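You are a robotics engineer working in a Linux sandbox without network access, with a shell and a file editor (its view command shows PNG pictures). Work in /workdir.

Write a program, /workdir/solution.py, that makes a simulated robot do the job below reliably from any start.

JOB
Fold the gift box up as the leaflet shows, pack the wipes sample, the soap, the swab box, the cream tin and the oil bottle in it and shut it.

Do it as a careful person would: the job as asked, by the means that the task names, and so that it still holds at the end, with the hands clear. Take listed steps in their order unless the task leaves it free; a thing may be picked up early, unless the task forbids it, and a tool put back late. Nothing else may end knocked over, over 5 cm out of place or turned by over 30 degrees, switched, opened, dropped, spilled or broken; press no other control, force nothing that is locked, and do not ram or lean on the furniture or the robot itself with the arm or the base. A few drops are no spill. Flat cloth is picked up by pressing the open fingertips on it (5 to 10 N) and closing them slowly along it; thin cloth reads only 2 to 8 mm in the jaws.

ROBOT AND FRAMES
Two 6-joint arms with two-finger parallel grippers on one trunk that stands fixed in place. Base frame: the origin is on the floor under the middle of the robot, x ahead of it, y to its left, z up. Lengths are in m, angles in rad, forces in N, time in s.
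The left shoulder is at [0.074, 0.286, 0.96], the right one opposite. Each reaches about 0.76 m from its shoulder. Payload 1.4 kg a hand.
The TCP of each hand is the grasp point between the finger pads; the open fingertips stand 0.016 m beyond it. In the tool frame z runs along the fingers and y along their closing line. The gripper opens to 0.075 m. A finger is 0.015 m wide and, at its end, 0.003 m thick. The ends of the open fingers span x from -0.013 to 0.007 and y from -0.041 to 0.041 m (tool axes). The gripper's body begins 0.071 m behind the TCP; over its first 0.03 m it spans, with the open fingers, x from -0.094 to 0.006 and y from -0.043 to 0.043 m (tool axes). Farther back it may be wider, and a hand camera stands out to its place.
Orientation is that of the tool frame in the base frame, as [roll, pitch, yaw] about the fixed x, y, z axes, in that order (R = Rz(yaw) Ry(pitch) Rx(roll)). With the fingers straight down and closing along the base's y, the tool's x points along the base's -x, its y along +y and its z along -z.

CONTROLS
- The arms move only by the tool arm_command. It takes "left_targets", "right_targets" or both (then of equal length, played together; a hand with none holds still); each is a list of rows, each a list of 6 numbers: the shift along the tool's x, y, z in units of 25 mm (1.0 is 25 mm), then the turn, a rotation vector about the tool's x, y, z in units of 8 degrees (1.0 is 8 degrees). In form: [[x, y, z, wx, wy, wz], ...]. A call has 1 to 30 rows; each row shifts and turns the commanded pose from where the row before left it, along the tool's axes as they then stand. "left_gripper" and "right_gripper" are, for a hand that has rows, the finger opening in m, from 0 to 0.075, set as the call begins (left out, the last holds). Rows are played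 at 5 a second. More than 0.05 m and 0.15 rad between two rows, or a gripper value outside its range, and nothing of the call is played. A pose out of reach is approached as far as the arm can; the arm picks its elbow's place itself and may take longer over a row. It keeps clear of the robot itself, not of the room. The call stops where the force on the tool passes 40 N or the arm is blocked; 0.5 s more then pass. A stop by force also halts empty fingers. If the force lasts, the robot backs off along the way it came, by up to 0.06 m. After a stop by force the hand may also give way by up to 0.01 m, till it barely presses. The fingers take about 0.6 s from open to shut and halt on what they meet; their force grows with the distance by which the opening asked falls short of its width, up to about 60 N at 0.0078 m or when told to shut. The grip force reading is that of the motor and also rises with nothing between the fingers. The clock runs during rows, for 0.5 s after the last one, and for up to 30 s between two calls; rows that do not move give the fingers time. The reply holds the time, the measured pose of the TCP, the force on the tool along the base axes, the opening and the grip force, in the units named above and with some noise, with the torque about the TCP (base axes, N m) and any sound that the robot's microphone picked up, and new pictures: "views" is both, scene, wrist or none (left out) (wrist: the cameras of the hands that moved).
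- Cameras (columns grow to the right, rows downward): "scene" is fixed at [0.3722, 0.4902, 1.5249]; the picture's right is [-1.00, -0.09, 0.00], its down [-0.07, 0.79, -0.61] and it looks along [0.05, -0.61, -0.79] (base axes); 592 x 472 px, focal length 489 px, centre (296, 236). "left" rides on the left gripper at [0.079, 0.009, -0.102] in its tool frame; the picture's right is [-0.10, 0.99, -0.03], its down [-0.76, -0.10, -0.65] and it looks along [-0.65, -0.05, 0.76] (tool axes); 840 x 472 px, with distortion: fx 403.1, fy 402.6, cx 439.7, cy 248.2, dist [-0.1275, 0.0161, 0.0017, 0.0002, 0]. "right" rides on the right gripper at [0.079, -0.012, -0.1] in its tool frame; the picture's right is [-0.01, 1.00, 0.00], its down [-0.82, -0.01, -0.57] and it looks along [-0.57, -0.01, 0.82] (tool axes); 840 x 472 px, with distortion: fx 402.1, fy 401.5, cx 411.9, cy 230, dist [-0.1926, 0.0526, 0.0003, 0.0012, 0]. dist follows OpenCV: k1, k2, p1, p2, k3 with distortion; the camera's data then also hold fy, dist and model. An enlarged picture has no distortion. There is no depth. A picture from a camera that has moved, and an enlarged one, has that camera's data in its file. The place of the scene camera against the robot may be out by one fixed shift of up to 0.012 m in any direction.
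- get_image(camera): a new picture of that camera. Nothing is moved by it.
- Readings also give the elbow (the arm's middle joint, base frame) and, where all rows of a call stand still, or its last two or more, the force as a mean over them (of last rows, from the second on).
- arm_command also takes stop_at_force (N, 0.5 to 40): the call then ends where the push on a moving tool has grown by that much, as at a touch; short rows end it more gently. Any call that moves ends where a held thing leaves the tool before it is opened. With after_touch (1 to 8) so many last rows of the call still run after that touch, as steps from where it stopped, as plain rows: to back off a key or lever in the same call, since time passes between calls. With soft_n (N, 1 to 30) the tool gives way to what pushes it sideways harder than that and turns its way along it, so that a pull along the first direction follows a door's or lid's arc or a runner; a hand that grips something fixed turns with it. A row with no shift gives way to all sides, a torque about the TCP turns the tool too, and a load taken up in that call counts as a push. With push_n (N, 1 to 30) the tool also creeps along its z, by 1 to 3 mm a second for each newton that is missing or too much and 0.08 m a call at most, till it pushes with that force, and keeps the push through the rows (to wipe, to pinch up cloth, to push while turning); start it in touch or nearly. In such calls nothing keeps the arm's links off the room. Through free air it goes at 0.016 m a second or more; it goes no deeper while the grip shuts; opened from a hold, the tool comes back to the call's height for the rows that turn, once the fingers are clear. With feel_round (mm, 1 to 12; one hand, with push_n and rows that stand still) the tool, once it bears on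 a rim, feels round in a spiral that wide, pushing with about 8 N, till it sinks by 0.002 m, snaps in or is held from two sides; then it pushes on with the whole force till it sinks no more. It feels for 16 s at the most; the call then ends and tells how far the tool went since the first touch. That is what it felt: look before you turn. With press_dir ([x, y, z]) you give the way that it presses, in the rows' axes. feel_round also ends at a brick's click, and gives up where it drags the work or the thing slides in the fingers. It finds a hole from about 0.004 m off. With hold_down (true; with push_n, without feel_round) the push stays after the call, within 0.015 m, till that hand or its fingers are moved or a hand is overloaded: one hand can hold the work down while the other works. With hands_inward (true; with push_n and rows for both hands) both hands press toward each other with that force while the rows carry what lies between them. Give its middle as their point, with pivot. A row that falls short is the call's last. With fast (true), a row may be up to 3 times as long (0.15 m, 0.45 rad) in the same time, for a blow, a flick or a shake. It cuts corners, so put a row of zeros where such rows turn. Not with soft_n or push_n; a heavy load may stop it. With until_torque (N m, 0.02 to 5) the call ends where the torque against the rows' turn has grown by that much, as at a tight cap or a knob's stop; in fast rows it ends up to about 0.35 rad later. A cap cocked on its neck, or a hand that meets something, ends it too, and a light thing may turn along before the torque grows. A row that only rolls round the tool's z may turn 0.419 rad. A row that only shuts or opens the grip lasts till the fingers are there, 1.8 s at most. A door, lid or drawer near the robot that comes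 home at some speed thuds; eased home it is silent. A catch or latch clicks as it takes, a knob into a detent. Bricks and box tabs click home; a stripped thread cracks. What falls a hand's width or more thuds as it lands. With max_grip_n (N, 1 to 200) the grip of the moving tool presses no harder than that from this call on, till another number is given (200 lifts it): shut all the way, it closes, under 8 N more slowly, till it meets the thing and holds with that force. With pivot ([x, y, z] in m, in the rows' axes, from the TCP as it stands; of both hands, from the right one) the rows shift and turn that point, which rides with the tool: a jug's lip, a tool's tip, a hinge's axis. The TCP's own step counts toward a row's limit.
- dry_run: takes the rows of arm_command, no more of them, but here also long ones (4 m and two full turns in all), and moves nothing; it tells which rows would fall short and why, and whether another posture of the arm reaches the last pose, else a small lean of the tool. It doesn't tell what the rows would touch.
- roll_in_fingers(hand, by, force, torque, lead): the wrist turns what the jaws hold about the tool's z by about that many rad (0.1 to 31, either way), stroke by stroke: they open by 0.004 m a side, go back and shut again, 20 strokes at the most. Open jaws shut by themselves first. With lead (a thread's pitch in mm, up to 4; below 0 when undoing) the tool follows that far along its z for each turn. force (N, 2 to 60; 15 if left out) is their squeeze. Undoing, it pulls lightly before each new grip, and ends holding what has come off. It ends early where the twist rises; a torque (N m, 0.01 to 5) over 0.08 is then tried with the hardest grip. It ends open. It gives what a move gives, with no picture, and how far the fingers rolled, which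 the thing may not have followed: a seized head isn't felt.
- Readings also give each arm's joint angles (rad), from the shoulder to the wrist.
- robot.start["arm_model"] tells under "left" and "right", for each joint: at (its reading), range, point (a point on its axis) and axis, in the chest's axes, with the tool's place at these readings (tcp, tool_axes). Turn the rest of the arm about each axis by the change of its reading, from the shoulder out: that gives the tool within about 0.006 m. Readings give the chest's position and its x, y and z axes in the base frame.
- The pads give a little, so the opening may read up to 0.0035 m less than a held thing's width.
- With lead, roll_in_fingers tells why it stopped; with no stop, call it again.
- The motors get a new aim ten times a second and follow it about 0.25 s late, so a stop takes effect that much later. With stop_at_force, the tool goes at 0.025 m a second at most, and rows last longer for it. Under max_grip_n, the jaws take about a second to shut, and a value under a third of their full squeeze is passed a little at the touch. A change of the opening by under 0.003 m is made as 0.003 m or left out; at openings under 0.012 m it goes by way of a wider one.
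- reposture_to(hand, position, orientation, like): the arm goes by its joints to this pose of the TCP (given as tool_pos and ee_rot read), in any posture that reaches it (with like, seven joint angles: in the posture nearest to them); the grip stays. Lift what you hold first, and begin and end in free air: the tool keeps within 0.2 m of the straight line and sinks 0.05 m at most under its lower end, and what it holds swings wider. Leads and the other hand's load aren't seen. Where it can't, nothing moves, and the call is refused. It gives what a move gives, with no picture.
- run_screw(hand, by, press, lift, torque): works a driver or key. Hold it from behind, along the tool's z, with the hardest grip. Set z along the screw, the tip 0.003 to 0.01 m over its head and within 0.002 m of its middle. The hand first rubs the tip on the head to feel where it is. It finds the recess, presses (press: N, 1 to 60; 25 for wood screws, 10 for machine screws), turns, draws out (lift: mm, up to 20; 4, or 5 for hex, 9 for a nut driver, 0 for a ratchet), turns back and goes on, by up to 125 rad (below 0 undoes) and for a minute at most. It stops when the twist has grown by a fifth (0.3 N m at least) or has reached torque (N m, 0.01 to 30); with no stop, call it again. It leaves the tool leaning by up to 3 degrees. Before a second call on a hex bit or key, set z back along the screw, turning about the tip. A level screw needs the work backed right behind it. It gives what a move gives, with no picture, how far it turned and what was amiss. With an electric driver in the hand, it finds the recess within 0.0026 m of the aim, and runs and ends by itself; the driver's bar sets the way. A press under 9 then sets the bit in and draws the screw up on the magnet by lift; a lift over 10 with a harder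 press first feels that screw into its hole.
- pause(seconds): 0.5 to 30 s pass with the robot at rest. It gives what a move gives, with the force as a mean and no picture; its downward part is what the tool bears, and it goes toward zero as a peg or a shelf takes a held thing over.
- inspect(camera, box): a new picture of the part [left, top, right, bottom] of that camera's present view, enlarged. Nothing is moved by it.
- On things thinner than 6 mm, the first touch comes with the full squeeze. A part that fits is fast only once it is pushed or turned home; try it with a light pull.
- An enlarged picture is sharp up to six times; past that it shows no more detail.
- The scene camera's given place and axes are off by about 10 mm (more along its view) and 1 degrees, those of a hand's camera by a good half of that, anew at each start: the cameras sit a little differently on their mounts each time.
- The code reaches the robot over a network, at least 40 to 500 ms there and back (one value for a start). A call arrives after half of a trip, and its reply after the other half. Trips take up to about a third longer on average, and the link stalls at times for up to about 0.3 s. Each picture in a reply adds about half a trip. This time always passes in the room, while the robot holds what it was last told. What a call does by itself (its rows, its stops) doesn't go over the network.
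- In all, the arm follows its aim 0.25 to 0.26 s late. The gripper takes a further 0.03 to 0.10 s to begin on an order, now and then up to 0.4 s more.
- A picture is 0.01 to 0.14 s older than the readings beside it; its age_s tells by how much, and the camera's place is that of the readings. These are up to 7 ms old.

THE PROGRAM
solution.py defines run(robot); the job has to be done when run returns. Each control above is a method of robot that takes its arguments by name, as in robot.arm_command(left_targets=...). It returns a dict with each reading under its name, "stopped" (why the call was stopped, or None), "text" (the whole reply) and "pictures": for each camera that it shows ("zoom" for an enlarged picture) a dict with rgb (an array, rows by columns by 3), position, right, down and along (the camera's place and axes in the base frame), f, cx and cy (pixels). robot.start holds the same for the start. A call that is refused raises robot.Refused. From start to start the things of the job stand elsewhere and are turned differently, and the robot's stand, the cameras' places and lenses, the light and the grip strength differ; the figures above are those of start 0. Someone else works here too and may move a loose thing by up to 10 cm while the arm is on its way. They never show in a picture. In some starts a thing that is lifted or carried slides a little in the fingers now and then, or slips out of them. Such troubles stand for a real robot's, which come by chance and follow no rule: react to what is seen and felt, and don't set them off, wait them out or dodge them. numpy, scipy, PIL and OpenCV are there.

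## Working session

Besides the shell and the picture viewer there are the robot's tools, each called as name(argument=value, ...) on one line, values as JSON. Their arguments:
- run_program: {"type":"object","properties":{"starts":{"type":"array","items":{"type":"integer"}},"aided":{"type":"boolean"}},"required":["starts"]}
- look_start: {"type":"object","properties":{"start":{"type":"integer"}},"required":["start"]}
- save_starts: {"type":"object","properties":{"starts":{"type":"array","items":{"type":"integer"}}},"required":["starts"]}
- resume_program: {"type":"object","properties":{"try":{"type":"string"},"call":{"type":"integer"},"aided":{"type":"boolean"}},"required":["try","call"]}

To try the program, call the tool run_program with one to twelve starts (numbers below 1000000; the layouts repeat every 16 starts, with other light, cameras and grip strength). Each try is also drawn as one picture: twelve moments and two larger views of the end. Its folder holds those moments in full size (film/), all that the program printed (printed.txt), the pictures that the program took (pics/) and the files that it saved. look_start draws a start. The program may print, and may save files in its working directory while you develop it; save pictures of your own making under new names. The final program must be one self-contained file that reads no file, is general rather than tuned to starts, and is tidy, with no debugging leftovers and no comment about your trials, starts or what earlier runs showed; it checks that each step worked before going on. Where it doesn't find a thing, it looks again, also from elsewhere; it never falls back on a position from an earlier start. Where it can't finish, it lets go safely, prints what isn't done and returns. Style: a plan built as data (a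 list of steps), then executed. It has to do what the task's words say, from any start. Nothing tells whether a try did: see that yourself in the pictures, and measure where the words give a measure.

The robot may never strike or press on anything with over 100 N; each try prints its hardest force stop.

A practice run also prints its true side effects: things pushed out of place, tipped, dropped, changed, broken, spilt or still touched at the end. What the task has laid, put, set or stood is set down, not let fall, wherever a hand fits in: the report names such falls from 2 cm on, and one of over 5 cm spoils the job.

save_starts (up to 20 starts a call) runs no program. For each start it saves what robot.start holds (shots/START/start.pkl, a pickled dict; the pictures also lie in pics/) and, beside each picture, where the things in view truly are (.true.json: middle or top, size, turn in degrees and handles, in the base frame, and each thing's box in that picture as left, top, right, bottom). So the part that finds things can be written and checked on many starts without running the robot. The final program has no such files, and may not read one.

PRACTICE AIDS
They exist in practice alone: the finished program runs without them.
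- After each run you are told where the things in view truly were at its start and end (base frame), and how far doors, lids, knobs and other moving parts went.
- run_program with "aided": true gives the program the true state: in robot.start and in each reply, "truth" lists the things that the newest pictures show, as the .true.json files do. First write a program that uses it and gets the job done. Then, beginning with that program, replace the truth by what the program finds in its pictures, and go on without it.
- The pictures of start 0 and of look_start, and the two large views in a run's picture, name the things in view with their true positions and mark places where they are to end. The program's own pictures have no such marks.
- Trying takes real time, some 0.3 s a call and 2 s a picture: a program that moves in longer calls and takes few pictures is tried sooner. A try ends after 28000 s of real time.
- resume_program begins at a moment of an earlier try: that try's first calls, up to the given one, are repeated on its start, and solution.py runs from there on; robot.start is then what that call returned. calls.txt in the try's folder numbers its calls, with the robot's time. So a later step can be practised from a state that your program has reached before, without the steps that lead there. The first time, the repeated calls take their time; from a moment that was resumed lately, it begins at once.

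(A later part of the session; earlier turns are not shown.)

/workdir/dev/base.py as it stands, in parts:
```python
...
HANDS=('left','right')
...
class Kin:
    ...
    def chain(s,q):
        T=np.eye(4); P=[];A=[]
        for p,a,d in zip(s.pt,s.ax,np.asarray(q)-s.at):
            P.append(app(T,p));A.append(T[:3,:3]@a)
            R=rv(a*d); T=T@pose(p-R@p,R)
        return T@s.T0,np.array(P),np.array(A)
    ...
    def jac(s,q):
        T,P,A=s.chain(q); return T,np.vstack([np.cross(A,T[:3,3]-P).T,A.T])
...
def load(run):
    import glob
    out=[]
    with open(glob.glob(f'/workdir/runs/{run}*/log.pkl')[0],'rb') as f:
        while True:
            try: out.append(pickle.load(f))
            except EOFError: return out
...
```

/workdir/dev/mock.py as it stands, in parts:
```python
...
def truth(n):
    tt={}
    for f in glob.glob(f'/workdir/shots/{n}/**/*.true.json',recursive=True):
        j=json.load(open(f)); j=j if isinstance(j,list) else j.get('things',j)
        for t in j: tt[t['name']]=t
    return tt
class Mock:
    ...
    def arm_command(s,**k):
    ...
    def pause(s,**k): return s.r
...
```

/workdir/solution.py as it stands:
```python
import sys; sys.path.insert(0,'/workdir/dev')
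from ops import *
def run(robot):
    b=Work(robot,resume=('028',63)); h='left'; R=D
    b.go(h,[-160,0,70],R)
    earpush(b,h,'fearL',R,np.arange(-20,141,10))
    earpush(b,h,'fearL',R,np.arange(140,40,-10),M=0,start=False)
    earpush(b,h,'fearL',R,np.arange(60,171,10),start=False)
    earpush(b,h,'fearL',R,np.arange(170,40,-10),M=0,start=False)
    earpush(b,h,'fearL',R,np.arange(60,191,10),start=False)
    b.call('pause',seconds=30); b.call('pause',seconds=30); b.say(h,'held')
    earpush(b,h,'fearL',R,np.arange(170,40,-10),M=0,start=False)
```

```bash
cd /workdir
cat dev/a14b.py dev/a14c.py; python - <<'E'
import sys; sys.path.insert(0,'/workdir/dev')
from base import *
for n in (0,9):
  s=pickle.load(open(f'/workdir/shots/{n}/start.pkl','rb'))
  for h in HANDS:
    K=Kin(s,h); T,P,A=K.chain([0,0,np.pi/2,0,np.pi/2,0]); print(h,np.c_[P*1000,A].round(2),T.round(4)[:3],sep='\n')
    if n: break
print(s['arm_model']['left'])
E
```

```text
from work import *
from scipy.optimize import least_squares
L=load('014'); st=L[0]['r']; data=pickle.load(open('/tmp/cal14.pkl','rb'))
def grav(K,q):
    T,P,A=K.chain(q); pts=[(1,(P[1]+P[2])/2,1.4),(2,(P[2]+P[3])/2,1.0),(3,(P[3]+P[4])/2,.46),(4,P[5],.35),(5,app(T,[0,0,-.11]),.75)]
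    return np.array([sum(np.cross(p-P[j],[0,0,-9.81*m])@A[j] for k,p,m in pts if k>=j) for j in range(6)])
for h in HANDS:
    K=Kin(st,h); Dd=[d for d in data if d['h']==h]
    for d in Dd: d['g']=grav(K,d['q']); d['s']=K.ik(d['cmd'],d['q'])[0]-d['q']; d['E']=inv(K.fk(d['q']))@d['M']
    def pred(x,d):
        q=d['q']+x[:6]+x[18:24]*d['g']+x[24:30]*np.sign(d['s'])+x[30:36]*np.tanh(d['g']/0.1)
        return pose(K.pt[0])@pose(x[12:15],rv(x[15:18]))@pose(-K.pt[0])@K.fk(q)@d['E']@d['X']@pose(x[6:9],rv(x[9:12]))
    for name,idx in (('off+he',range(12)),('base+he',range(6,18)),('off+he+baserot',[*range(12),15,16]),('off+he+base',range(18)),('off+he+flex',[*range(12),*range(19,23)]),('+baserot',[*range(12),15,16,*range(19,23)]),('+gsign',[*range(12),15,16,*range(19,23),31,33,34]),('all',range(36))):
        idx=list(idx)
        def res(y):
            x=np.zeros(36); x[idx]=y; o=[]
            for d in Dd:
                A=pred(x,d)@inv(d['X']); Bt=d['T']@inv(d['X']); o.append(np.r_[(Bt[:3,3]-A[:3,3])*1000,np.degrees(logR(Bt[:3,:3]@A[:3,:3].T))*3])
            return np.r_[np.concatenate(o),y*10]
        o=least_squares(res,np.zeros(len(idx)),loss='soft_l1'); r=o.fun[:-len(idx)].reshape(-1,6)
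        print(h,name,np.round(r.std(0)/[1,1,1,3,3,3],2),np.round(o.x*1000).astype(int))
from work import *
L=load('014'); data=pickle.load(open('/tmp/cal14.pkl','rb'))
HE={'left':np.array([-3.5,3.5,-1,1,-2.5,5])/1000,'right':np.array([-1.5,3,-1,-10,0,-20])/1000}
rows=[]
for h,ids in (('left',(2,4,6)),('right',(60,62,64))):
    row=[]
    for i in ids:
        r=L[i]['r']; c=Cam(r['pictures'][h]); d=[d for d in data if d['i']==i][0]; o=r[h+'_opening']/2
        u0=c.proj(np.array([0,0,.016]),d['X']).astype(int); x0,y0=u0[0]-140,u0[1]-40; S=2
        im=cv2.resize(c.rgb[y0:y0+130,x0:x0+280,::-1],None,fx=S,fy=S,interpolation=cv2.INTER_CUBIC)
        P=np.array([[x,s*(o+y),.016] for x in(-.006,.006) for y in (0,.0025) for s in (1,-1)])
        for X,col in ((d['X'],(255,0,0)),(d['X']@pose(HE[h][:3],rv(HE[h][3:])),(0,255,0))):
            for p in c.proj(P,X): cv2.circle(im,tuple(np.round((p-[x0,y0])*S).astype(int)),1,col,-1)
        row.append(im)
    rows.append(np.hstack(row))
cv2.imwrite('/tmp/a.png',np.vstack(rows))
B=pickle.load(open('/workdir/runs/014_start0/body.pkl','rb'))
import collections,re
print(collections.Counter(re.sub(r'[-\d.]+','',t[3])[:130] for t in B))
left
[[  60.1   300.1   919.1     0.      0.     -1.  ]
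 [  80.11  300.06  960.     -0.      1.      0.  ]
 [  80.07  300.06 1223.97   -0.      1.      0.  ]
 [ 325.1   300.07 1283.99   -0.      1.     -0.  ]
 [ 399.1   300.13 1323.51   -0.     -0.      1.  ]
 [ 434.4   300.09 1283.95   -1.     -0.     -0.  ]]
[[ 0.0002 -0.0001  1.      0.5654]
 [-0.0001  1.      0.0001  0.3001]
 [-1.     -0.0001  0.0002  1.24  ]]
right
[[  60.1  -299.9   919.1     0.      0.      1.  ]
 [  80.07 -299.91  960.     -0.      1.      0.  ]
 [  80.04 -299.89 1223.95   -0.      1.     -0.  ]
 [ 325.06 -299.86 1284.03   -0.      1.     -0.  ]
 [ 398.99 -299.92 1323.52    0.      0.     -1.  ]
 [ 434.36 -299.87 1284.05    1.      0.      0.  ]]
[[ 0.0001 -0.0001  1.      0.5653]
 [-0.      1.      0.0001 -0.2998]
 [-1.     -0.      0.0001  1.24  ]]
left
[[  60.2   299.9   919.2     0.      0.     -1.  ]
 [  80.15  299.86  960.1    -0.      1.      0.  ]
 [  80.14  299.87 1224.1    -0.      1.     -0.  ]
 [ 325.18  299.88 1284.09   -0.      1.     -0.  ]
 [ 399.18  299.93 1323.57    0.      0.      1.  ]
 [ 434.48  299.9  1284.08   -1.     -0.      0.  ]]
[[-0.     -0.0002  1.      0.5655]
 [ 0.      1.      0.0002  0.2999]
 [-1.      0.     -0.      1.2401]]
{'at': [-0.39846, 0.12322, 0.0, 1.79769, 1.2158, 1.57638, -0.39794], 'range': [[-2.58309, 3.01942], [-1.53589, 2.05949], [0.0, 0.0], [0.03491, 3.05433], [-1.53589, 1.53589], [0.03491, 3.10669], [-2.05949, 2.05949]], 'point': [[0.06, 0.3, -0.0409], [0.0784, 0.3077, 0.0], [0.0784, 0.3077, 0.0], [0.1083, 0.3203, 0.262], [0.3394, 0.4176, 0.2343], [0.3761, 0.4331, 0.1605], [0.3398, 0.418, 0.125]], 'axis': [[0.0, 0.0, -1.0], [-0.3881, 0.9216, 0.0], [0.0, 0.0, 0.0], [-0.3881, 0.9216, 0.0], [-0.3881, 0.9216, 0.0], [0.9216, 0.3881, 0.0048], [-0.0023, -0.0071, 1.0]], 'slides': [False, False, False, False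, False, False, False], 'tcp': [0.2961, 0.4189, -0.0061], 'tool_axes': [[-1.0, -0.0006, -0.0023], [-0.0006, 1.0, 0.0071], [0.0023, 0.0071, -1.0]]}
```

```bash
cd /workdir/runs; ls 030*/film; python -c "
import cv2,glob
a=cv2.imread(glob.glob('030*/film.png')[0]); print(a.shape); h=a.shape[0]; cv2.imwrite('/tmp/a.png',a[int(h*.6):])"
```

```text
00_176s.png
01_176s.png
02_188s.png
03_188s.png
04_198s.png
05_198s.png
06_228s.png
07_228s.png
08_259s.png
09_259s.png
10_262s.png
11_262s.png
(1000, 1280, 3)
```

View /tmp/a.png

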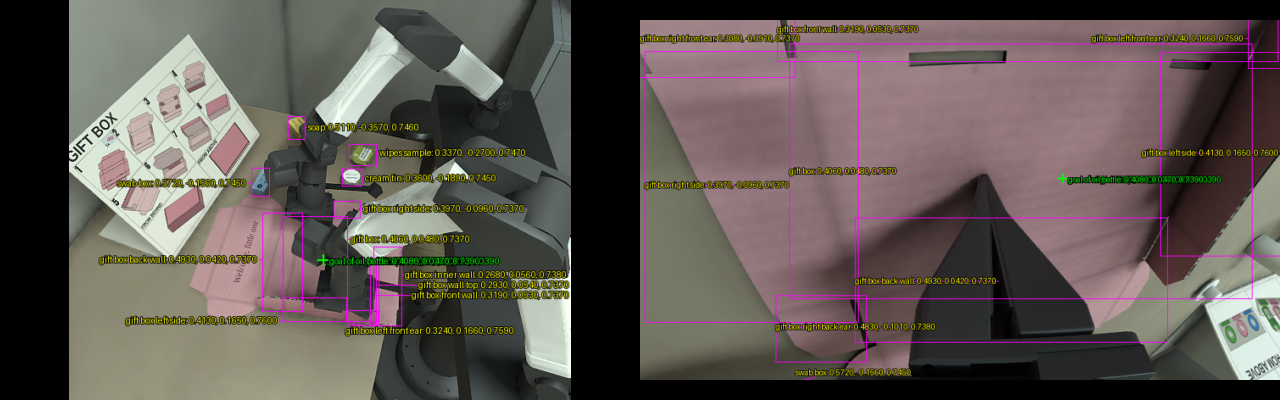

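```bash
mkdir -p /workdir/src /workdir/old && cd /workdir && cp -r dev old/ && cat > src/a_geom.py <<'E'
"""Folds the gift box, packs the five gifts into it and shuts it.

Lengths are in mm, angles in degrees, forces in N and moments in N mm. Poses are 4 x 4 matrices;
most functions also take stacks of them.
"""
import heapq
from dataclasses import dataclass, field
from itertools import product

import cv2
import numpy as np
from scipy.optimize import least_squares
from scipy.spatial.transform import Rotation

HANDS = ('left', 'right')
OTHER = {'left': 'right', 'right': 'left'}


class Mishap(Exception):
    """A step went wrong, and may be tried again."""


# ---------------------------------------------------------------- poses

def at(x=0., y=0., z=0.):
    pose = np.tile(np.eye(4), np.broadcast(x, y, z).shape + (1, 1))
    pose[..., 0, 3], pose[..., 1, 3], pose[..., 2, 3] = x, y, z
    return pose


def cos(angle):
    return np.cos(np.radians(angle))


def sin(angle):
    return np.sin(np.radians(angle))


def atan2(y, x):
    return np.degrees(np.arctan2(y, x))


def wrap(angle):
    return (angle + 180) % 360 - 180


def turn(axis, angle):
    i, j = (axis + 1) % 3, (axis + 2) % 3
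    pose = np.tile(np.eye(4), np.shape(angle) + (1, 1))
    pose[..., i, i] = pose[..., j, j] = cos(angle)
    pose[..., j, i] = sin(angle)
    pose[..., i, j] = -pose[..., j, i]
    return pose


def rx(angle):
    return turn(0, angle)


def ry(angle):
    return turn(1, angle)


def rz(angle):
    return turn(2, angle)


def inv(pose):
    return np.linalg.inv(pose)


def norm(vectors):
    return np.linalg.norm(vectors, axis=-1)


def carry(pose, points):
    """The points (n x 3) as the pose places them."""
    return np.asarray(points, float) @ np.swapaxes(pose[..., :3, :3], -1, -2) + pose[..., None, :3, 3]


def from_vector(vector):
    """The pose given by a shift and a rotation vector."""
    pose = at(*vector[:3])
    pose[:3, :3] = cv2.Rodrigues(np.radians(vector[3:]))[0]
    return pose


def to_vector(pose):
    return np.concatenate([pose[..., :3, 3], Rotation.from_matrix(pose[..., :3, :3]).as_rotvec(degrees=True)], -1)


def blend(start, end, share):
    return start @ from_vector(to_vector(inv(start) @ end) * share)
E
cat > src/b_arm.py <<'E'
# ---------------------------------------------------------------- arms
# The hand's frame has its origin between the fingertips, z up the fingers, x along their closing
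# line and y toward the camera.

TOOL_TO_HAND = at(z=16) @ rx(180) @ rz(-90)
WRIST_TO_HAND = at(166.3, 0, -44) @ ry(90) @ TOOL_TO_HAND
LINKS = [(at(), 2), (at(20), 1), (at(z=264), 1), (at(245, 0, 60), 1), (at(74), 2), (at(), 0)]
SHOULDER = {'left': at(60, 300, 960), 'right': at(60, -300, 960)}
JOINT_RANGE = np.array([[-148, -88, -88, -88, -88, -118], [148, 118, 85, 88, 88, 118]])
JOINT_STIFFNESS = np.radians([70e3, 70e3, 65e3, 12e3, 10.5e3, 10e3])
HAND_BALLS = np.array([[0, 0, 6], [0, -20, 41], [0, -44, 81], [0, -44, 116], [0, -44, 156], [0, 85, 124], [0, 40, 124]])
BALL_RADII = np.array([14, 27, 50, 47, 35, 20, 15, 40, 40, 42, 42, 42, 45])
TRUNK = np.array([160, 440, 852])


def arm_frames(hand, joints):
    """The frame after each joint, then that of the hand."""
    frames = [SHOULDER[hand]]
    for i, (link, axis) in enumerate(LINKS):
        frames.append(frames[-1] @ link @ turn(axis, joints[..., i]))
    return frames[1:] + [frames[-1] @ WRIST_TO_HAND]


def hand_pose(hand, joints):
    return arm_frames(hand, joints)[-1]


def joints_for(hand, pose):
    """Inverse kinematics. For a pose out of reach the elbow is given past its stretched angle."""
    wrist = inv(SHOULDER[hand]) @ pose @ inv(WRIST_TO_HAND)
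    swing = atan2(wrist[..., 1, 3], wrist[..., 0, 3])
    wrist = rz(-swing) @ wrist
    pitch = wrap(atan2(-wrist[..., 2, 0], wrist[..., 0, 0]) - 90) + 90
    yaw = np.degrees(np.arcsin(np.clip(wrist[..., 1, 0], -1, 1)))
    roll = atan2(-wrist[..., 1, 2], wrist[..., 1, 1])
    out, up = wrist[..., 0, 3] - 20 - 74 * cos(pitch), wrist[..., 2, 3] + 74 * sin(pitch)
    forearm = np.hypot(245, 60)
    stretch = (out ** 2 + up ** 2 - 264 ** 2 - forearm ** 2) / (2 * 264 * forearm)
    bend = np.degrees(np.arccos(np.clip(stretch, -1, 1))) - 100 * np.maximum(stretch - 1, 0)
    shoulder = atan2(out, up) - atan2(forearm * sin(bend), 264 + forearm * cos(bend))
    elbow = bend - atan2(245, 60)
    return np.stack([swing, shoulder, elbow, pitch - shoulder - elbow, yaw, roll], -1)


def joint_room(joints):
    """Degrees left to the nearest joint stop, or to a nearly stretched elbow."""
    to_stop = np.minimum(joints - JOINT_RANGE[0], JOINT_RANGE[1] - joints).min(-1)
    return np.minimum(to_stop, (joints[..., 2] + 62) / 2)


def arm_balls(hand, joints):
    """Middles of the balls that enclose the hand and the forearm."""
    frames = arm_frames(hand, joints)
    forearm = carry(frames[2], [[245 * share, 0, 60 * min(1, 4 * share)] for share in (1, .75, .5, .25, 0)])
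    return np.concatenate([carry(frames[-1], HAND_BALLS), frames[4][..., None, :3, 3], forearm], -2)


def trunk_room(balls):
    beyond = np.stack([balls[..., 0], np.abs(balls[..., 1]), balls[..., 2]], -1) - TRUNK
    return (norm(np.maximum(beyond, 0)) + np.minimum(beyond.max(-1), 0) - BALL_RADII).min(-1)


def arms_apart(balls, others):
    gaps = norm(balls[..., :, None, :] - others[..., None, :, :]) - BALL_RADII - BALL_RADII[:, None]
    return gaps.min((-1, -2))


class Arm:
    """Tells how an arm truly stands for a reading, and what to command for a true pose."""

    ERROR_SPREAD = np.array([1, 1, 1, 3, 3, 1] + [6, 6, 6, .4, .4, .4] + [5, 5, 5, .7, .7, .7])

    def __init__(self, hand):
        self.hand = hand
        self.errors = np.zeros(18)

    def mount(self):
        return SHOULDER[self.hand] @ from_vector(self.errors[6:12]) @ inv(SHOULDER[self.hand])

    def true_pose(self, read):
        return self.mount() @ hand_pose(self.hand, joints_for(self.hand, read) + self.errors[:6])

    def true_camera(self, read, camera):
        return self.true_pose(read) @ inv(read) @ camera @ from_vector(self.errors[12:])

    def joints(self, pose):
        return joints_for(self.hand, inv(self.mount()) @ pose) - self.errors[:6]

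    def command(self, pose, force=(0, 0, 0), moment=(0, 0, 0)):
        """The pose to command so that the soft arm comes to this pose, exerting this load."""
        joints = self.joints(pose)
        frames = arm_frames(self.hand, joints)
        torques = [frame[:3, axis] @ (moment + np.cross(frames[-1][:3, 3] - frame[:3, 3], force))
                   for frame, (_, axis) in zip(frames, LINKS)]
        return hand_pose(self.hand, np.clip(joints + torques / JOINT_STIFFNESS, *(JOINT_RANGE * .995)))


def read_pose(reply, hand):
    tool = at(*np.multiply(reply[hand + '_tool_pos'], 1000))
    tool[:3, :3] = Rotation.from_euler('xyz', reply[hand + '_ee_rot']).as_matrix()
    return tool @ TOOL_TO_HAND


class Driver:
    """Sends paths to the robot and keeps track of what it was last told."""

    def __init__(self, robot):
        self.robot = robot
        self.reply = robot.start
        self.commanded = {hand: self.read(hand) for hand in HANDS}

    def read(self, hand):
        return read_pose(self.reply, hand)

    def opening(self, hand):
        return self.reply[hand + '_opening'] * 1000

    def joints(self, hand):
        return joints_for(hand, self.commanded[hand])

    def rows_through(self, hand, poses, stride=40, swing=8):
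        """The path through the poses, cut into rows of at most that shift and turn."""
        rows, last = [], self.commanded[hand]
        for pose in poses:
            step = to_vector(inv(last) @ pose)
            count = int(max(norm(step[:3]) / stride, norm(step[3:]) / swing)) + 1
            rows += [blend(last, pose, (i + 1) / count) for i in range(count)]
            last = pose
        return rows

    def play(self, paths, openings=None, **options):
        """Plays the rows of one hand or both; a shorter path waits at its end."""
        count = max(len(path) for path in paths.values())
        for first in range(0, count, 30):
            order = {hand + '_gripper': width / 1000 for hand, width in (openings or {}).items() if first == 0}
            reached = dict(self.commanded)
            for hand, path in paths.items():
                rows = [reached[hand]] + (path + path[-1:] * (count - len(path)))[first:first + 30]
                tools = np.array(rows) @ inv(TOOL_TO_HAND)
                order[hand + '_targets'] = (to_vector(inv(tools[:-1]) @ tools[1:]) / [25, 25, 25, 8, 8, 8]).tolist()
                reached[hand] = rows[-1]
            try:
                self.reply = self.robot.arm_command(**order, **options)
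            except self.robot.Refused as refusal:
                raise Mishap(f'a move was refused ({refusal})') from None
            self.commanded = reached
            short = [f'{key}: {value}' for key, value in self.reply.items() if 'out of reach' in key]
            if self.reply['stopped'] or short:
                self.commanded.update({hand: self.read(hand) for hand in paths})
                raise Mishap(f"a move ended early ({self.reply['stopped'] or short[0]})")

    def wait(self, seconds):
        self.reply = self.robot.pause(seconds=seconds)
E
cat > src/c_box.py <<'E'
# ---------------------------------------------------------------- the box
# The box's frame lies on the table under the middle of its floor, with x to the box's right and y
# toward the lid. A panel's outline is given as it lies in the flat blank.

HALF_BOARD = 1.5


@dataclass
class Panel:
    parent: str
    hinge: tuple
    heading: float
    outline: np.ndarray


def mirrored(half):
    return np.array(half + [(-x, y) for x, y in reversed(half)], float)


def make_panels():
    panels = {
        'floor': Panel(None, (0, 0), 0, mirrored([(121.5, -64), (121.5, 64)])),
        'front wall': Panel('floor', (0, -64), -90, mirrored([(123, -109.1), (123, -64)])),
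        'wall top': Panel('front wall', (0, -109.1), -90, mirrored([(118.5, -115.9), (118.8, -109.1)])),
        'inner wall': Panel('wall top', (0, -115.9), -90, mirrored([(115.9, -157.6), (118.5, -115.9)])),
        'back wall': Panel('floor', (0, 64), 90, mirrored([(121.6, 64), (121.6, 109.2)])),
        'lid': Panel('back wall', (0, 109.2), 90, mirrored([(117.8, 109.2), (117.8, 227.2)])),
        'flap': Panel('lid', (0, 227.2), 90, mirrored([(112.4, 227.2), (100.7, 263.2)])),
    }
    for side, sign in (('left', -1), ('right', 1)):
        for name, parent, (x, y), heading, outline in (
                ('side', 'floor', (121.5, 0), 90 - 90 * sign,
                 [(121.5, -60.7), (166.6, -60.7), (166.6, 60.7), (121.5, 60.7)]),
                ('front ear', side + ' side', (144.8, -60.7), -90,
                 [(124.9, -60.7), (124.9, -118.3), (154.7, -118.3), (164.7, -98.3), (164.7, -60.7)]),
                ('back ear', side + ' side', (144.8, 60.7), 90,
                 [(124.9, 60.7), (164.8, 60.7), (164.8, 92.4), (155.2, 112.3), (124.9, 112.3)]),
                ('wing', 'lid', (117, 181), 90 - 90 * sign,
                 [(117.8, 114.9), (124.9, 116.5), (132.1, 121.4), (142.7, 133.7), (154.1, 156), (154.1, 205.8),
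                  (117.8, 220.2)])):
            panels[f'{side} {name}'] = Panel(parent, (sign * x, y), heading, (np.array(outline) * [sign, 1])[::sign])
    return panels


PANELS = make_panels()
FLAT = {name: 0. for name in PANELS if name != 'floor'}
BLANK = mirrored([
    (49.5, -157.6), (51.4, -160.4), (82.8, -160.4), (84.4, -157.6), (115.9, -157.6), (118.5, -118.3), (154.7, -118.3),
    (164.7, -98.3), (164.7, -60.7), (166.6, -60.7), (166.6, 60.7), (164.8, 60.7), (164.8, 92.4), (155.2, 112.3),
    (118, 112.3), (117.8, 114.9), (124.9, 116.5), (132.1, 121.4), (142.7, 133.7), (154.1, 156), (154.1, 205.8),
    (117.8, 220.2), (117.8, 227.2), (112.4, 227.2), (100.7, 263.2)])
FLAT_CREASE = {name: at(*panel.hinge) @ rz(panel.heading) for name, panel in PANELS.items()}
FROM_CREASE = {name: inv(pose) for name, pose in FLAT_CREASE.items()}


def panel_frames(angles):
    """For each panel, the pose that takes its flat outline to the middle of the folded board."""
    frames = {'floor': at(z=HALF_BOARD)}
    for name in FLAT:
        frames[name] = frames[PANELS[name].parent] @ FLAT_CREASE[name] @ ry(-angles[name]) @ FROM_CREASE[name]
    return frames


def crease(name, angles=FLAT):
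    """The frame on the middle of a panel's crease: x out along its parent, z to the inside.

    The panel folds by ry(-angle), and a hand leans outward by ry(lean).
    """
    return panel_frames(angles)[PANELS[name].parent] @ FLAT_CREASE[name]


def along_edges(outline, spacing, margin):
    """Points on an outline, and its outward normals there."""
    points, normals = [], []
    for start, end in zip(outline, np.roll(outline, -1, 0)):
        length = norm(end - start)
        if length > 2.5 * margin:
            dx, dy = (end - start) / length
            for run in np.linspace(margin, length - margin, int(length / spacing) + 2):
                points.append([start[0] + dx * run, start[1] + dy * run, 0])
                normals.append([dy, -dx, 0])
    return np.array(points), np.array(normals)
E
cat > src/d_view.py <<'E'
# ---------------------------------------------------------------- pictures

def sample(image, pixels, outside=np.nan):
    flat = np.nan_to_num(pixels, nan=-9).reshape(-1, pixels.shape[-2], 2).astype(np.float32)
    values = cv2.remap(image, flat, None, cv2.INTER_LINEAR, borderValue=(outside,) * 3)
    return values.reshape(pixels.shape[:-1] + image.shape[2:])


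class View:
    """A picture with its camera. `given` is the pose that came with it, `pose` the corrected one."""

    def __init__(self, picture, hand=None, read=None):
        self.hand, self.read, self.rgb = hand, read, np.asarray(picture['rgb'], np.uint8)
        self.given = at(*np.multiply(picture['position'], 1000))
        axes = np.array([picture['right'], picture['down'], picture['along']]).T
        self.given[:3, :3] = Rotation.from_matrix(axes).as_matrix()
        self.pose = self.given
        self.focal = np.array([picture['f'], picture.get('fy', picture['f'])])
        self.centre = np.array([picture['cx'], picture['cy']]) - .5
        self.distortion = np.array(picture.get('dist', np.zeros(5)), float)

    def project(self, points, pose=None):
        """Pixels of the points; NaN for those that the lens does not cover."""
        pose = self.pose if pose is None else pose
        local = (points - pose[:3, 3]) @ pose[:3, :3]
        depth = np.where(local[..., 2] > norm(local[..., :2]) / 1.7, local[..., 2], np.nan)
        x, y = local[..., 0] / depth, local[..., 1] / depth
        k1, k2, p1, p2, k3 = self.distortion
        r2 = x * x + y * y
        gain = 1 + r2 * (k1 + r2 * (k2 + r2 * k3))
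        bent = [x * gain + 2 * p1 * x * y + p2 * (r2 + 2 * x * x), y * gain + p1 * (r2 + 2 * y * y) + 2 * p2 * x * y]
        return np.stack(bent, -1) * self.focal + self.centre

    def log_colours(self, blur=.8):
        return np.log(cv2.GaussianBlur(self.rgb.astype(np.float32), (0, 0), blur) + 25)

    def pinkness(self):
        return self.log_colours() @ np.float32([1, -2, 1])

    def brightness(self):
        return self.log_colours().mean(2)


# The table is mapped in square cells.
CELL = 5
MAP_CORNER = np.array([-50, -650])
MAP_XY = MAP_CORNER + CELL * np.stack(np.meshgrid(np.arange(200), np.arange(290), indexing='ij'), -1)


def cells_of(points):
    cells = np.clip(np.rint((points[..., :2] - MAP_CORNER) / CELL).astype(int), 0, np.array(MAP_XY.shape[:2]) - 1)
    return cells[..., 0], cells[..., 1]


def from_above(view, image, height, outside=np.nan):
    """The image as it falls on the map's cells at that height."""
    return sample(image, view.project(np.dstack([MAP_XY, np.full(MAP_XY.shape[:2], height)])), outside)


def find_blank(view, height, yaws=range(-180, 180, 3)):
    """Rough x, y and yaw of the flat blank, and the share of it that shows."""
    pink, bright = (from_above(view, image, height) for image in (view.pinkness(), view.brightness()))
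    lit = bright > np.nanpercentile(bright, 80) - .55
    if lit.sum() < 500:
        return np.zeros(3), 0
    middle = (np.percentile(pink[lit], 15) + np.percentile(pink[lit], 97)) / 2
    votes = np.where(lit, np.clip((pink - middle) / .1, -1, 1), 0).astype(np.float32)
    best = np.zeros(3), 0
    for yaw in yaws:
        corners = BLANK @ rz(yaw)[:2, :2].T / CELL + 64
        stencil = cv2.fillPoly(np.zeros((129, 129), np.float32), [np.rint(corners[:, ::-1]).astype(np.int32)], 1)
        rim = cv2.dilate(stencil, np.ones((9, 9), np.uint8)) - stencil
        match = cv2.filter2D(votes, -1, (stencil - rim) / (stencil + rim).sum(), borderType=cv2.BORDER_CONSTANT)
        if match.max() > best[1]:
            best = np.r_[MAP_XY.reshape(-1, 2)[match.argmax()], yaw].astype(float), match.max()
    return best


def camera_on_blank(view, guess):
    """The camera's pose in the frame of the flat blank and its covariance, or None if it is unclear."""
    points, normals = along_edges(BLANK, 5, 2)
    points[:, 2] = 2 * HALF_BOARD
    pink, bright, pose = view.pinkness(), view.brightness(), guess
    for reach in (40, 30, 20, 12, 8, 5, 4):
        pixels = view.project(points, pose)
        way = view.project(points + np.cross([0, 0, 1], normals), pose) - pixels
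        out = np.c_[-way[:, 1], way[:, 0]] / norm(way)[:, None]
        steps = np.arange(-reach - 3, reach + 3.1, .25)
        values = sample(pink, pixels[:, None] + out[:, None] * steps[:, None])
        drop = np.nan_to_num(sum(values[:, 12 - k:len(steps) - 12 - k] - values[:, 12 + k:len(steps) - 12 + k]
                                 for k in (3, 6, 9)) / 3)
        edge = pixels + out * steps[12 + drop.argmax(1), None]
        good = (drop.max(1) > .1) & (sample(bright, edge + out * 12) > sample(bright, edge - out * 4) - .55)
        if good.sum() < 50:
            return None

        def misfit(change):
            found = np.nan_to_num(view.project(points[good], pose @ from_vector(change)) - edge[good])
            return np.r_[(found * out[good]).sum(1), change * .03]

        fit = least_squares(misfit, np.zeros(6), loss='cauchy', f_scale=reach / 6, max_nfev=15)
        pose = pose @ from_vector(fit.x)
    if np.median(np.abs(fit.fun)) > .7:
        return None
    return pose, inv(fit.jac.T @ fit.jac) * 1.5 ** 2


def calibrate(arms, sightings, place, height):
    """Fits the arms' errors, the blank's place and the table's height to (view, pose, covariance)s."""
    play = np.diag([.8, .8, .8, .15, .15, .15]) ** 2
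    stacks = {}
    for hand in HANDS:
        own = [(view.read, view.given, inv(pose), inv(np.linalg.cholesky(covariance + play)))
               for view, pose, covariance in sightings if view.hand == hand]
        if own:
            stacks[hand] = [np.array(column) for column in zip(*own)]

    def misfit(values):
        blank = at(*(place[:2] + values[36:38]), height + values[39]) @ rz(place[2] + values[38])
        parts = [values[36:] / 30]
        for hand, errors in zip(HANDS, values[:36].reshape(2, 18)):
            arms[hand].errors = errors * Arm.ERROR_SPREAD
            parts.append(errors)
            if hand in stacks:
                read, given, seen, weight = stacks[hand]
                off = to_vector(seen @ inv(blank) @ arms[hand].true_camera(read, given))
                parts.append((weight @ off[..., None]).ravel())
        return np.concatenate(parts)

    values = least_squares(misfit, np.zeros(40), loss='soft_l1', f_scale=2, max_nfev=25).x
    misfit(values)
    return place + values[36:39], height + values[39]
E
cat > dev/build <<'E'
#!/bin/bash
cd /workdir; python - <<'P'
import glob
open('dev/sol.py','w').write('\n\n'.join(open(f).read() for f in sorted(glob.glob('src/*.py'))))
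P
E
chmod +x dev/build; dev/build; cat > /tmp/t.py <<'E'
import sys; sys.path.insert(0,'/workdir/dev')
from sol import *
import pickle,time
from mock import truth
np.set_printoptions(precision=1,suppress=True,linewidth=150)
for n in [*range(16),16,17,20,25,29,32,41,57]:
    s=pickle.load(open(f'/workdir/shots/{n}/start.pkl','rb')); b=truth(n)['gift box']
    if n==0:
      for h in HANDS:
        T=read_pose(s,h); q=joints_for(h,T); print(q,np.degrees(s[h+'_joint angles']),np.abs(hand_pose(h,q)-T).max())
    v=View(s['pictures']['scene']); t=time.time(); p,sc=find_blank(v,743); r=camera_on_blank(v,inv(at(p[0],p[1],740)@rz(p[2]))@v.pose)
    B=at(*np.array(b['centre'])*1000-[0,0,1.5])@rz(b['yaw'])
    print(n,p-[b['centre'][0]*1000,b['centre'][1]*1000,b['yaw']],round(sc,2),r and to_vector(inv(v.pose)@B@r[0]),r and np.sqrt(np.diag(r[1]))[:3],v.pose[:3,3].round(),[joints_for(h,read_pose(s,h))[0].round() for h in HANDS],round(time.time()-t,1))
E
python /tmp/t.py | sed 's/np.float64//g; s/  */ /g'
```

```text
[-45.5 19.9 -2.6 72.5 -0.4 -45.3] [45.5 19.8 0. 87.4 72.5 89.6 45.3] 2.2737367544323206e-13
[-48.3 3.4 5.7 80.3 -0.6 -48.2] [-48.2 3.4 0. 95.7 80.3 90.7 -48.1] 2.842170943040401e-14
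0 [-4. 4. 0.] 0.9 [-1.9 6.2 11.7 0.5 -0.2 -0.9] [5.1 5.1 1.3] [ 372. 490. 1525.] [(-45.0), (-48.0)] 0.6
1 [ 6. 10. 2.] 0.9 [ 6.6 4.3 -1.2 0.3 0.1 0.6] [2.5 2.3 1.1] [ -23. 730. 1319.] [(-30.0), (26.0)] 0.5
2 [-2. 8. 2.] 0.9 [ 2.5 -4.5 2. -0.4 0.1 0.1] [3.9 3.6 2.2] [ 276. -632. 1548.] [(-6.0), (-23.0)] 0.6
3 [ 9. 4. -2.] 0.54 [ 2.5 -144.4 -111.2 -5.8 -0.9 -2.3] [17.8 16.7 10. ] [ 91. -874. 1576.] [(-30.0), (31.0)] 0.6
4 [14. 21. -1.] 0.64 [11.4 26.6 8.7 0.2 -0.7 -1.3] [9.8 8.2 3.7] [ 175. -222. 1838.] [(-7.0), (-23.0)] 0.7
5 [-4. -6. 0.] 0.78 [-3.1 -6.1 14.4 0.1 0.2 -0.6] [5.1 5.4 2.7] [ -71. -318. 1682.] [(-14.0), (-21.0)] 0.7
6 [10. -2. 1.] 0.92 [ 2.5 -2.6 -4.7 -0.3 0.3 0.5] [2.4 3.4 1.7] [ 84. 816. 1336.] [(-25.0), (30.0)] 0.5
7 [ 23. -33. 1.] 0.92 [-15.6 13.1 1.1 -0.3 1.1 0.2] [3.8 3.9 2.5] [ 84. 1031. 1576.] [(-16.0), (30.0)] 0.5
8 [20. 14. 0.] 0.89 [10.9 5.6 14.1 0.2 0.6 0.4] [4.7 3.6 2.2] [ 257. 994. 1539.] [(-33.0), (-37.0)] 0.6
9 [-17. 21. -90.] 0.39 None None [ 481. -447. 1331.] [(23.0), (53.0)] 0.6
10 [ 10. -24. 2.] 0.93 [ 2.6 24. 2.2 -0.1 0.3 0.7] [3.4 5. 1.3] [ 330. 538. 1509.] [(-48.0), (-0.0)] 0.5
11 [15. 12. 2.] 0.88 [ 4.9 2. -9.1 0. 0.9 0.4] [2.1 2.2 1.4] [ 99. 794. 1314.] [(-34.0), (20.0)] 1.0
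12 [-23. 23. 1.] 0.93 [-18.3 -2. 19.2 1.3 0. 0. ] [3. 2.1 1.1] [ 158. 845. 1408.] [(-18.0), (35.0)] 0.8
13 [ 9. -11. -1.] 0.6 [-5. 8.3 15.7 -0.4 0.4 -0.4] [2.8 3.8 2.4] [ 100. 854. 1346.] [(-21.0), (31.0)] 0.6
14 [ 18. -15. 1.] 0.88 [-12.3 -18.4 14.9 -0.3 -0.4 -0.3] [4.1 4.9 2.4] [ 259. -596. 1616.] [(-20.0), (-30.0)] 0.6
15 [-4. 8. 0.] 0.9 [-0.2 0.3 -0.7 -0. -0.1 1. ] [2.3 3.3 1.2] [ 334. 764. 1381.] [(-41.0), (26.0)] 0.7
16 [ -4. -31. 0.] 0.93 [ 0.6 18.8 -6.4 -0.3 0. 1. ] [3.3 2. 0.9] [ 422. 628. 1342.] [(-45.0), (-48.0)] 0.5
17 [21. 40. 2.] 0.92 [ 1.5 9.4 12.5 0.9 1.4 0.6] [7.2 6.5 4. ] [-406. 1218. 1755.] [(-31.0), (28.0)] 0.5
20 [-21. -4. -1.] 0.7 [-11.7 -16.2 6.6 -0.3 -0.3 0.5] [4.7 7.6 3.9] [-220. 940. 1688.] [(-13.0), (-21.0)] 0.6
25 [ -3. -14. 0.] 0.74 [ 7.7 -16. 9.5 -0.3 -0. 0.6] [5.4 2.8 2.2] [ 660. -570. 1436.] [(-32.0), (30.0)] 0.8
29 [ -6. -16. -1.] 0.41 [ 1.3 -1.4 13.3 0.5 0.1 -0.1] [5.2 5. 6. ] [ 300. -658. 1368.] [(-29.0), (36.0)] 0.5
32 [6. 9. 0.] 0.92 [ 9.3 8.1 9.5 0.8 -0.2 -0.2] [3. 2.1 1.1] [ 235. 641. 1347.] [(-45.0), (7.0)] 0.6
41 [ 3. -4. -87.] 0.3 None None [ 453. -461. 1318.] [(-2.0), (51.0)] 0.5
57 [ 18. -84. 18.] 0.15 None None [ 100. 130. 1719.] [(4.0), (53.0)] 0.6
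```

```bash
cd /workdir && cat > src/e_room.py <<'E'
# ---------------------------------------------------------------- the room

FINGER_HEIGHTS, FINGER_THICKNESS = [0, 12, 25, 42, 68], [2.5, 3.7, 5, 10, 22]
TALLEST = 320


def finger_width(height):
    return 12 + .91 * height


def hand_points(opening):
    """Points on the hull of the hand."""
    fingers = [(side * min(43, opening / 2 + thickness), 6 - share * finger_width(z), z)
               for z, thickness in zip(FINGER_HEIGHTS, FINGER_THICKNESS) for side in (-1, 1) for share in (0, .5, 1)]
    return np.array([*fingers, *product((-43, 0, 43), (-94, -44, 6), (87, 125)),
                     *product((-30, 30), (-74, -14), (165, 215)), *product((-18, 18), (65, 100), (108, 140))])


def grown(image, margin):
    size = 2 * round(margin / CELL) + 1
    return cv2.dilate(image.astype(np.float32), cv2.getStructuringElement(cv2.MORPH_ELLIPSE, (size, size)))


def stamp(image, points, value):
    corners = np.rint((points[:, :2] - MAP_CORNER)[:, ::-1] / CELL).astype(np.int32)
    return cv2.fillPoly(image, [corners], float(value))


def empty_map():
    return np.zeros(MAP_XY.shape[:2], np.float32)


class Relief:
    """The heights of what stands on the table."""

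    def __init__(self, table, heights):
        self.tops = {margin: table + grown(heights, margin) for margin in (5, 10, 25, 50)}

    def headroom(self, points, margin):
        return points[..., 2] - self.tops[margin][cells_of(points)]

    def arm_room(self, hand_poses, balls, opening, margin):
        """How far the hand and the forearm stay above all that is within the margin of them."""
        hand = self.headroom(carry(hand_poses, hand_points(opening)), margin).min(-1)
        return np.minimum(hand, self.headroom(balls[..., len(HAND_BALLS) + 1:, :], 50).min(-1) - 45)


def in_sight(view, hand_poses, points):
    """Which of the points the hand camera of this view would show, clear of the open fingers."""
    local = carry(inv(hand_poses), points)
    camera = inv(view.read) @ view.given
    return sample(unmasked(view), view.project(local, camera), 0) > .5


def unmasked(view, opening=75):
    """An image that is 0 where a hand camera sees its own fingers."""
    mask = np.ones(view.rgb.shape[:2], np.float32)
    for side in (-1, 1):
        finger = np.array([(side * (opening / 2 + x), y, z) for z, thickness in ((-5, 3), (42, 10), (68, 22), (85, 24))
                           for x in (-5, thickness + 5) for y in (10, 2 - finger_width(z))])
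        pixels = view.project(finger, inv(view.read) @ view.given)
        cv2.fillConvexPoly(mask, cv2.convexHull(pixels[~np.isnan(pixels[:, 0])].astype(np.int32)), 0)
    return mask
E
cat > src/g_job.py <<'E'
# ---------------------------------------------------------------- the worker

PARKED = {'left': np.array([60., 5, 5, 80, 0, 0]), 'right': np.array([-60., 5, 5, 80, 0, 0])}


class Worker:
    """Knows where things are, and moves the arms among them."""

    def __init__(self, robot):
        self.driver = Driver(robot)
        self.arms = {hand: Arm(hand) for hand in HANDS}
        self.chance = np.random.default_rng(0)
        self.lenses = {hand: View(robot.start['pictures'][hand], hand, self.driver.read(hand)) for hand in HANDS}
        self.scene_fix = np.eye(4)
        self.table = 740.
        self.place = None
        self.angles = dict(FLAT)
        self.fixed = empty_map()
        self.support = empty_map()

    @property
    def box(self):
        return at(*self.place[:2], self.table) @ rz(self.place[2])

    def relief(self):
        return Relief(self.table, self.fixed)

    def picture(self, camera):
        reply = self.driver.robot.get_image(camera=camera)
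        if camera == 'scene':
            return self.corrected(View(reply['pictures'][camera]))
        read = read_pose(reply, camera) if camera + '_tool_pos' in reply else self.driver.read(camera)
        return self.corrected(View(reply['pictures'][camera], camera, read))

    def corrected(self, view):
        view.pose = self.arms[view.hand].true_camera(view.read, view.given) if view.hand else self.scene_fix @ view.given
        return view

    def room_for(self, hand, joints, other_joints, relief):
        """The least gap between the arm and the room, the trunk or the other arm."""
        arm, balls = self.arms[hand], arm_balls(hand, joints)
        poses = arm.mount() @ hand_pose(hand, joints + arm.errors[:6])
        return np.min([relief.arm_room(poses, balls, 75, 25), trunk_room(balls),
                       arms_apart(balls, arm_balls(OTHER[hand], other_joints)) - 10], 0)

    def route(self, hand, goal):
        """Joint angles along a free way to the goal."""
        start, other, relief = self.driver.joints(hand), self.driver.joints(OTHER[hand]), self.relief()
        wanted = min(30, self.room_for(hand, np.array([start, goal]), other, relief).min() - 1)
        shares = np.linspace(0, 1, 13)[1:, None]
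        for count, spread in ((1, 0), (60, 12), (200, 30)):
            vias = (start + goal) / 2 + self.chance.normal(0, spread, (count, 1, 6))
            vias = vias[(joint_room(vias[:, 0]) > 2) | (count == 1)]
            ways = np.concatenate([start + (vias - start) * shares, vias + (goal - vias) * shares], 1)
            lack = np.maximum(wanted - self.room_for(hand, ways, other, relief).min(1), 0)
            if lack.min() == 0:
                break
        return ways[np.argmin(100 * lack + norm(np.diff(ways, axis=1)).sum(1))]

    def rows_along(self, hand, way):
        """Rows that follow the joint angles in strides as long as allowed."""
        way = np.r_[[self.driver.joints(hand)], way]
        fine = np.array([np.interp(np.linspace(0, 1, 241), np.linspace(0, 1, len(way)), joint) for joint in way.T]).T
        poses = hand_pose(hand, fine)
        steps = to_vector(inv(poses[:-1]) @ poses[1:])
        effort = np.r_[0, np.maximum(norm(steps[:, :3]) / 36, norm(steps[:, 3:]) / 7).cumsum()]
        marks = np.linspace(0, effort[-1], int(effort[-1]) + 2)[1:-1]
        return self.driver.rows_through(hand, [*poses[np.searchsorted(effort, marks)], poses[-1]], 46, 8.5)

    def travel(self, hand, goal, opening=75, settle=0):
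        rows = self.rows_along(hand, self.route(hand, goal))
        self.driver.play({hand: rows + rows[-1:] * settle}, {hand: opening}, max_grip_n=200)

    def spot_blank(self):
        """Finds the blank roughly, by the scene camera or else by looking round with the hands."""
        for hand in HANDS:
            self.travel(hand, PARKED[hand])
        scene = self.picture('scene')
        finds = [find_blank(scene, self.table)]
        for hand, swing in (('left', -30), ('left', 5), ('left', -60), ('right', 45), ('right', 0)):
            if max(share for _, share in finds) > .6:
                break
            self.travel(hand, np.array([swing, -20., 20, 80, 0, 0]))
            finds.append(find_blank(self.picture(hand), self.table))
            self.travel(hand, PARKED[hand])
        self.place, share = max(finds, key=lambda find: find[1])
        if share < .3:
            raise Mishap('the flat box is not to be seen')
        return scene

    def sight_blank(self, hand, count, sightings, views):
        """Takes pictures of the blank from postures that differ as much as they can."""
        low, high = [-220, -220, 70, -180, 0, -180], [220, 220, 300, 180, 45, 180]
        x, y, z, way, lean, roll = self.chance.uniform(low, high, (12000, 6)).T
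        poses = self.box @ at(x, y + 50, z) @ rz(way) @ ry(lean) @ rz(roll)
        joints = self.arms[hand].joints(poses)
        keep = joint_room(joints) > 4
        poses, joints = poses[keep], joints[keep]
        keep = self.room_for(hand, joints, self.driver.joints(OTHER[hand]), self.relief()) > 30
        poses, joints = poses[keep], joints[keep]
        shown = in_sight(self.lenses[hand], poses, carry(self.box, along_edges(BLANK, 30, 4)[0])).mean(1)
        joints = joints[shown >= min(.6, np.percentile(shown, 80))]
        weights = np.array([1, 1, 1, 1.5, 2, .7])
        taken = [joints_for(hand, view.read) for view, _, _ in sightings if view.hand == hand]
        chosen = []
        for _ in range(count):
            apart = norm((joints[:, None] - np.array(taken + chosen or [joints.mean(0)])) * weights).min(1)
            chosen.append(joints[apart.argmax() if taken or chosen else apart.argmin()])
        while chosen:
            goal = chosen.pop(np.abs(np.array(chosen) - self.driver.joints(hand)).max(1).argmin())
            self.travel(hand, goal, settle=2)
            views.append(self.picture(hand))
            found = camera_on_blank(views[-1], inv(self.box) @ views[-1].pose)
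            if found:
                sightings.append((views[-1], *found))
                self.place, self.table = calibrate(self.arms, sightings, self.place, self.table)
        self.travel(hand, PARKED[hand])

    def survey(self):
        scene = self.spot_blank()
        blank = carry(self.box, np.c_[BLANK, 0 * BLANK[:, 0]])
        self.fixed = stamp(np.where(MAP_XY[..., 0] < blank[:, 0].mean() + 100, 170, TALLEST).astype(np.float32), blank, 5)
        sightings, views = [], []
        for hand in HANDS:
            self.sight_blank(hand, 8, sightings, views)
        self.views = [scene, self.picture('scene')] + views
        self.sightings = sightings
E
cat > dev/harness.py <<'E'
import sys,pickle,glob,time,os
sys.path.insert(0,'/workdir/dev')
import sol
from sol import *
np.set_printoptions(precision=1,suppress=True,linewidth=170)
TRUE={n:'gift box '+{'flap':'lid flap','left wing':'left lid wing','right wing':'right lid wing'}.get(n,n) for n in FLAT}
SH={n:''.join(w[0] for w in n.split()) if ' ' in n else n for n in FLAT}
def P(*a):
    with open('out.txt','a') as f: print(*a,file=f)
def load(run):
    out=[]
    with open(glob.glob(f'/workdir/runs/{run}*/log.pkl')[0],'rb') as f:
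        while True:
            try: out.append(pickle.load(f))
            except EOFError: return out
def tr(d):
    s=' '.join(f"{SH[k]}={d[v]['now']:.0f}" for k,v in TRUE.items() if v in d and abs(d[v]['now'])>1.5); b=d.get('gift box')
    return (f"box {np.round(np.array(b['centre'])*1000).astype(int)} {b['yaw']:.0f} "+(f"tilt {b['tilt']} " if b['tilt'] else '') if b else '')+s
class Tap:
    def __init__(s,robot,n=0):
        s.r=robot; s.start=robot.start; s.Refused=robot.Refused; s.n=n; s.truth={}; s.note('start',{},robot.start)
    def note(s,name,kw,r):
        for t in r.get('truth') or []: s.truth[t['name']]=t
        with open('log.pkl','ab') as f: pickle.dump(dict(n=s.n,name=name,kw=kw,r=dict(r)),f)
    def __getattr__(s,name):
        if name.startswith('__'): raise AttributeError(name)
        def f(**kw):
            r=getattr(s.r,name)(**kw); s.n+=1; s.note(name,kw,r); return r
        return f
def save(w,tag=''):
    t=w.driver.robot; w.driver.robot=None; w.driver.reply=dict(w.driver.reply)
    pickle.dump((w.__dict__,t.truth),open(f'ck{t.n}.pkl','wb')); w.driver.robot=t; P('ck',t.n,tag,'t',w.driver.reply['clock'])
def ck(run,n=None,cls=None):
    f=sorted(glob.glob(f'/workdir/runs/{run}*/ck{n or "*"}.pkl'),key=os.path.getmtime)[0]
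    w=object.__new__(cls or Worker); w.__dict__,w.truth0=pickle.load(open(f,'rb')); return w
def restore(robot,run,n,cls=None):
    w=ck(run,n,cls); w.driver.robot=Tap(robot,n); w.driver.robot.truth={**w.truth0,**w.driver.robot.truth}; return w
E
cat > solution.py <<'E'
import sys; sys.path.insert(0,'/workdir/dev')
from harness import *
def run(robot):
    t0=time.time(); w=Worker(Tap(robot)); w.survey(); save(w)
    P(w.place,round(w.table,1),tr(w.driver.robot.truth),len(w.sightings),'real',round(t0)%10000,round(time.time()-t0),round(time.process_time()))
    for h in HANDS: P(w.arms[h].errors)
E
cat > dev/o <<'E'
#!/bin/bash
cd /workdir/runs; for d in $(ls -d * | tail -${1:-1}); do echo "== $d"; sed -E 's/ +/ /g; s/\[ /[/g; s/ \]/]/g' $d/out.txt | grep -E "${2:-.}"; done
E
dev/build; cat > /tmp/t.py <<'E'
import sys; sys.path.insert(0,'/workdir/dev')
from harness import *
import mock
os.chdir('/tmp/mock')
m=mock.Mock(11); m.get_image=lambda camera:dict(pictures=m.start['pictures'])
t=time.time(); w=Worker(m); w.survey(); print(m.n,m.t,time.time()-t)
E
python /tmp/t.py
```

```text
23 81.20000000000002 5.950188159942627
```

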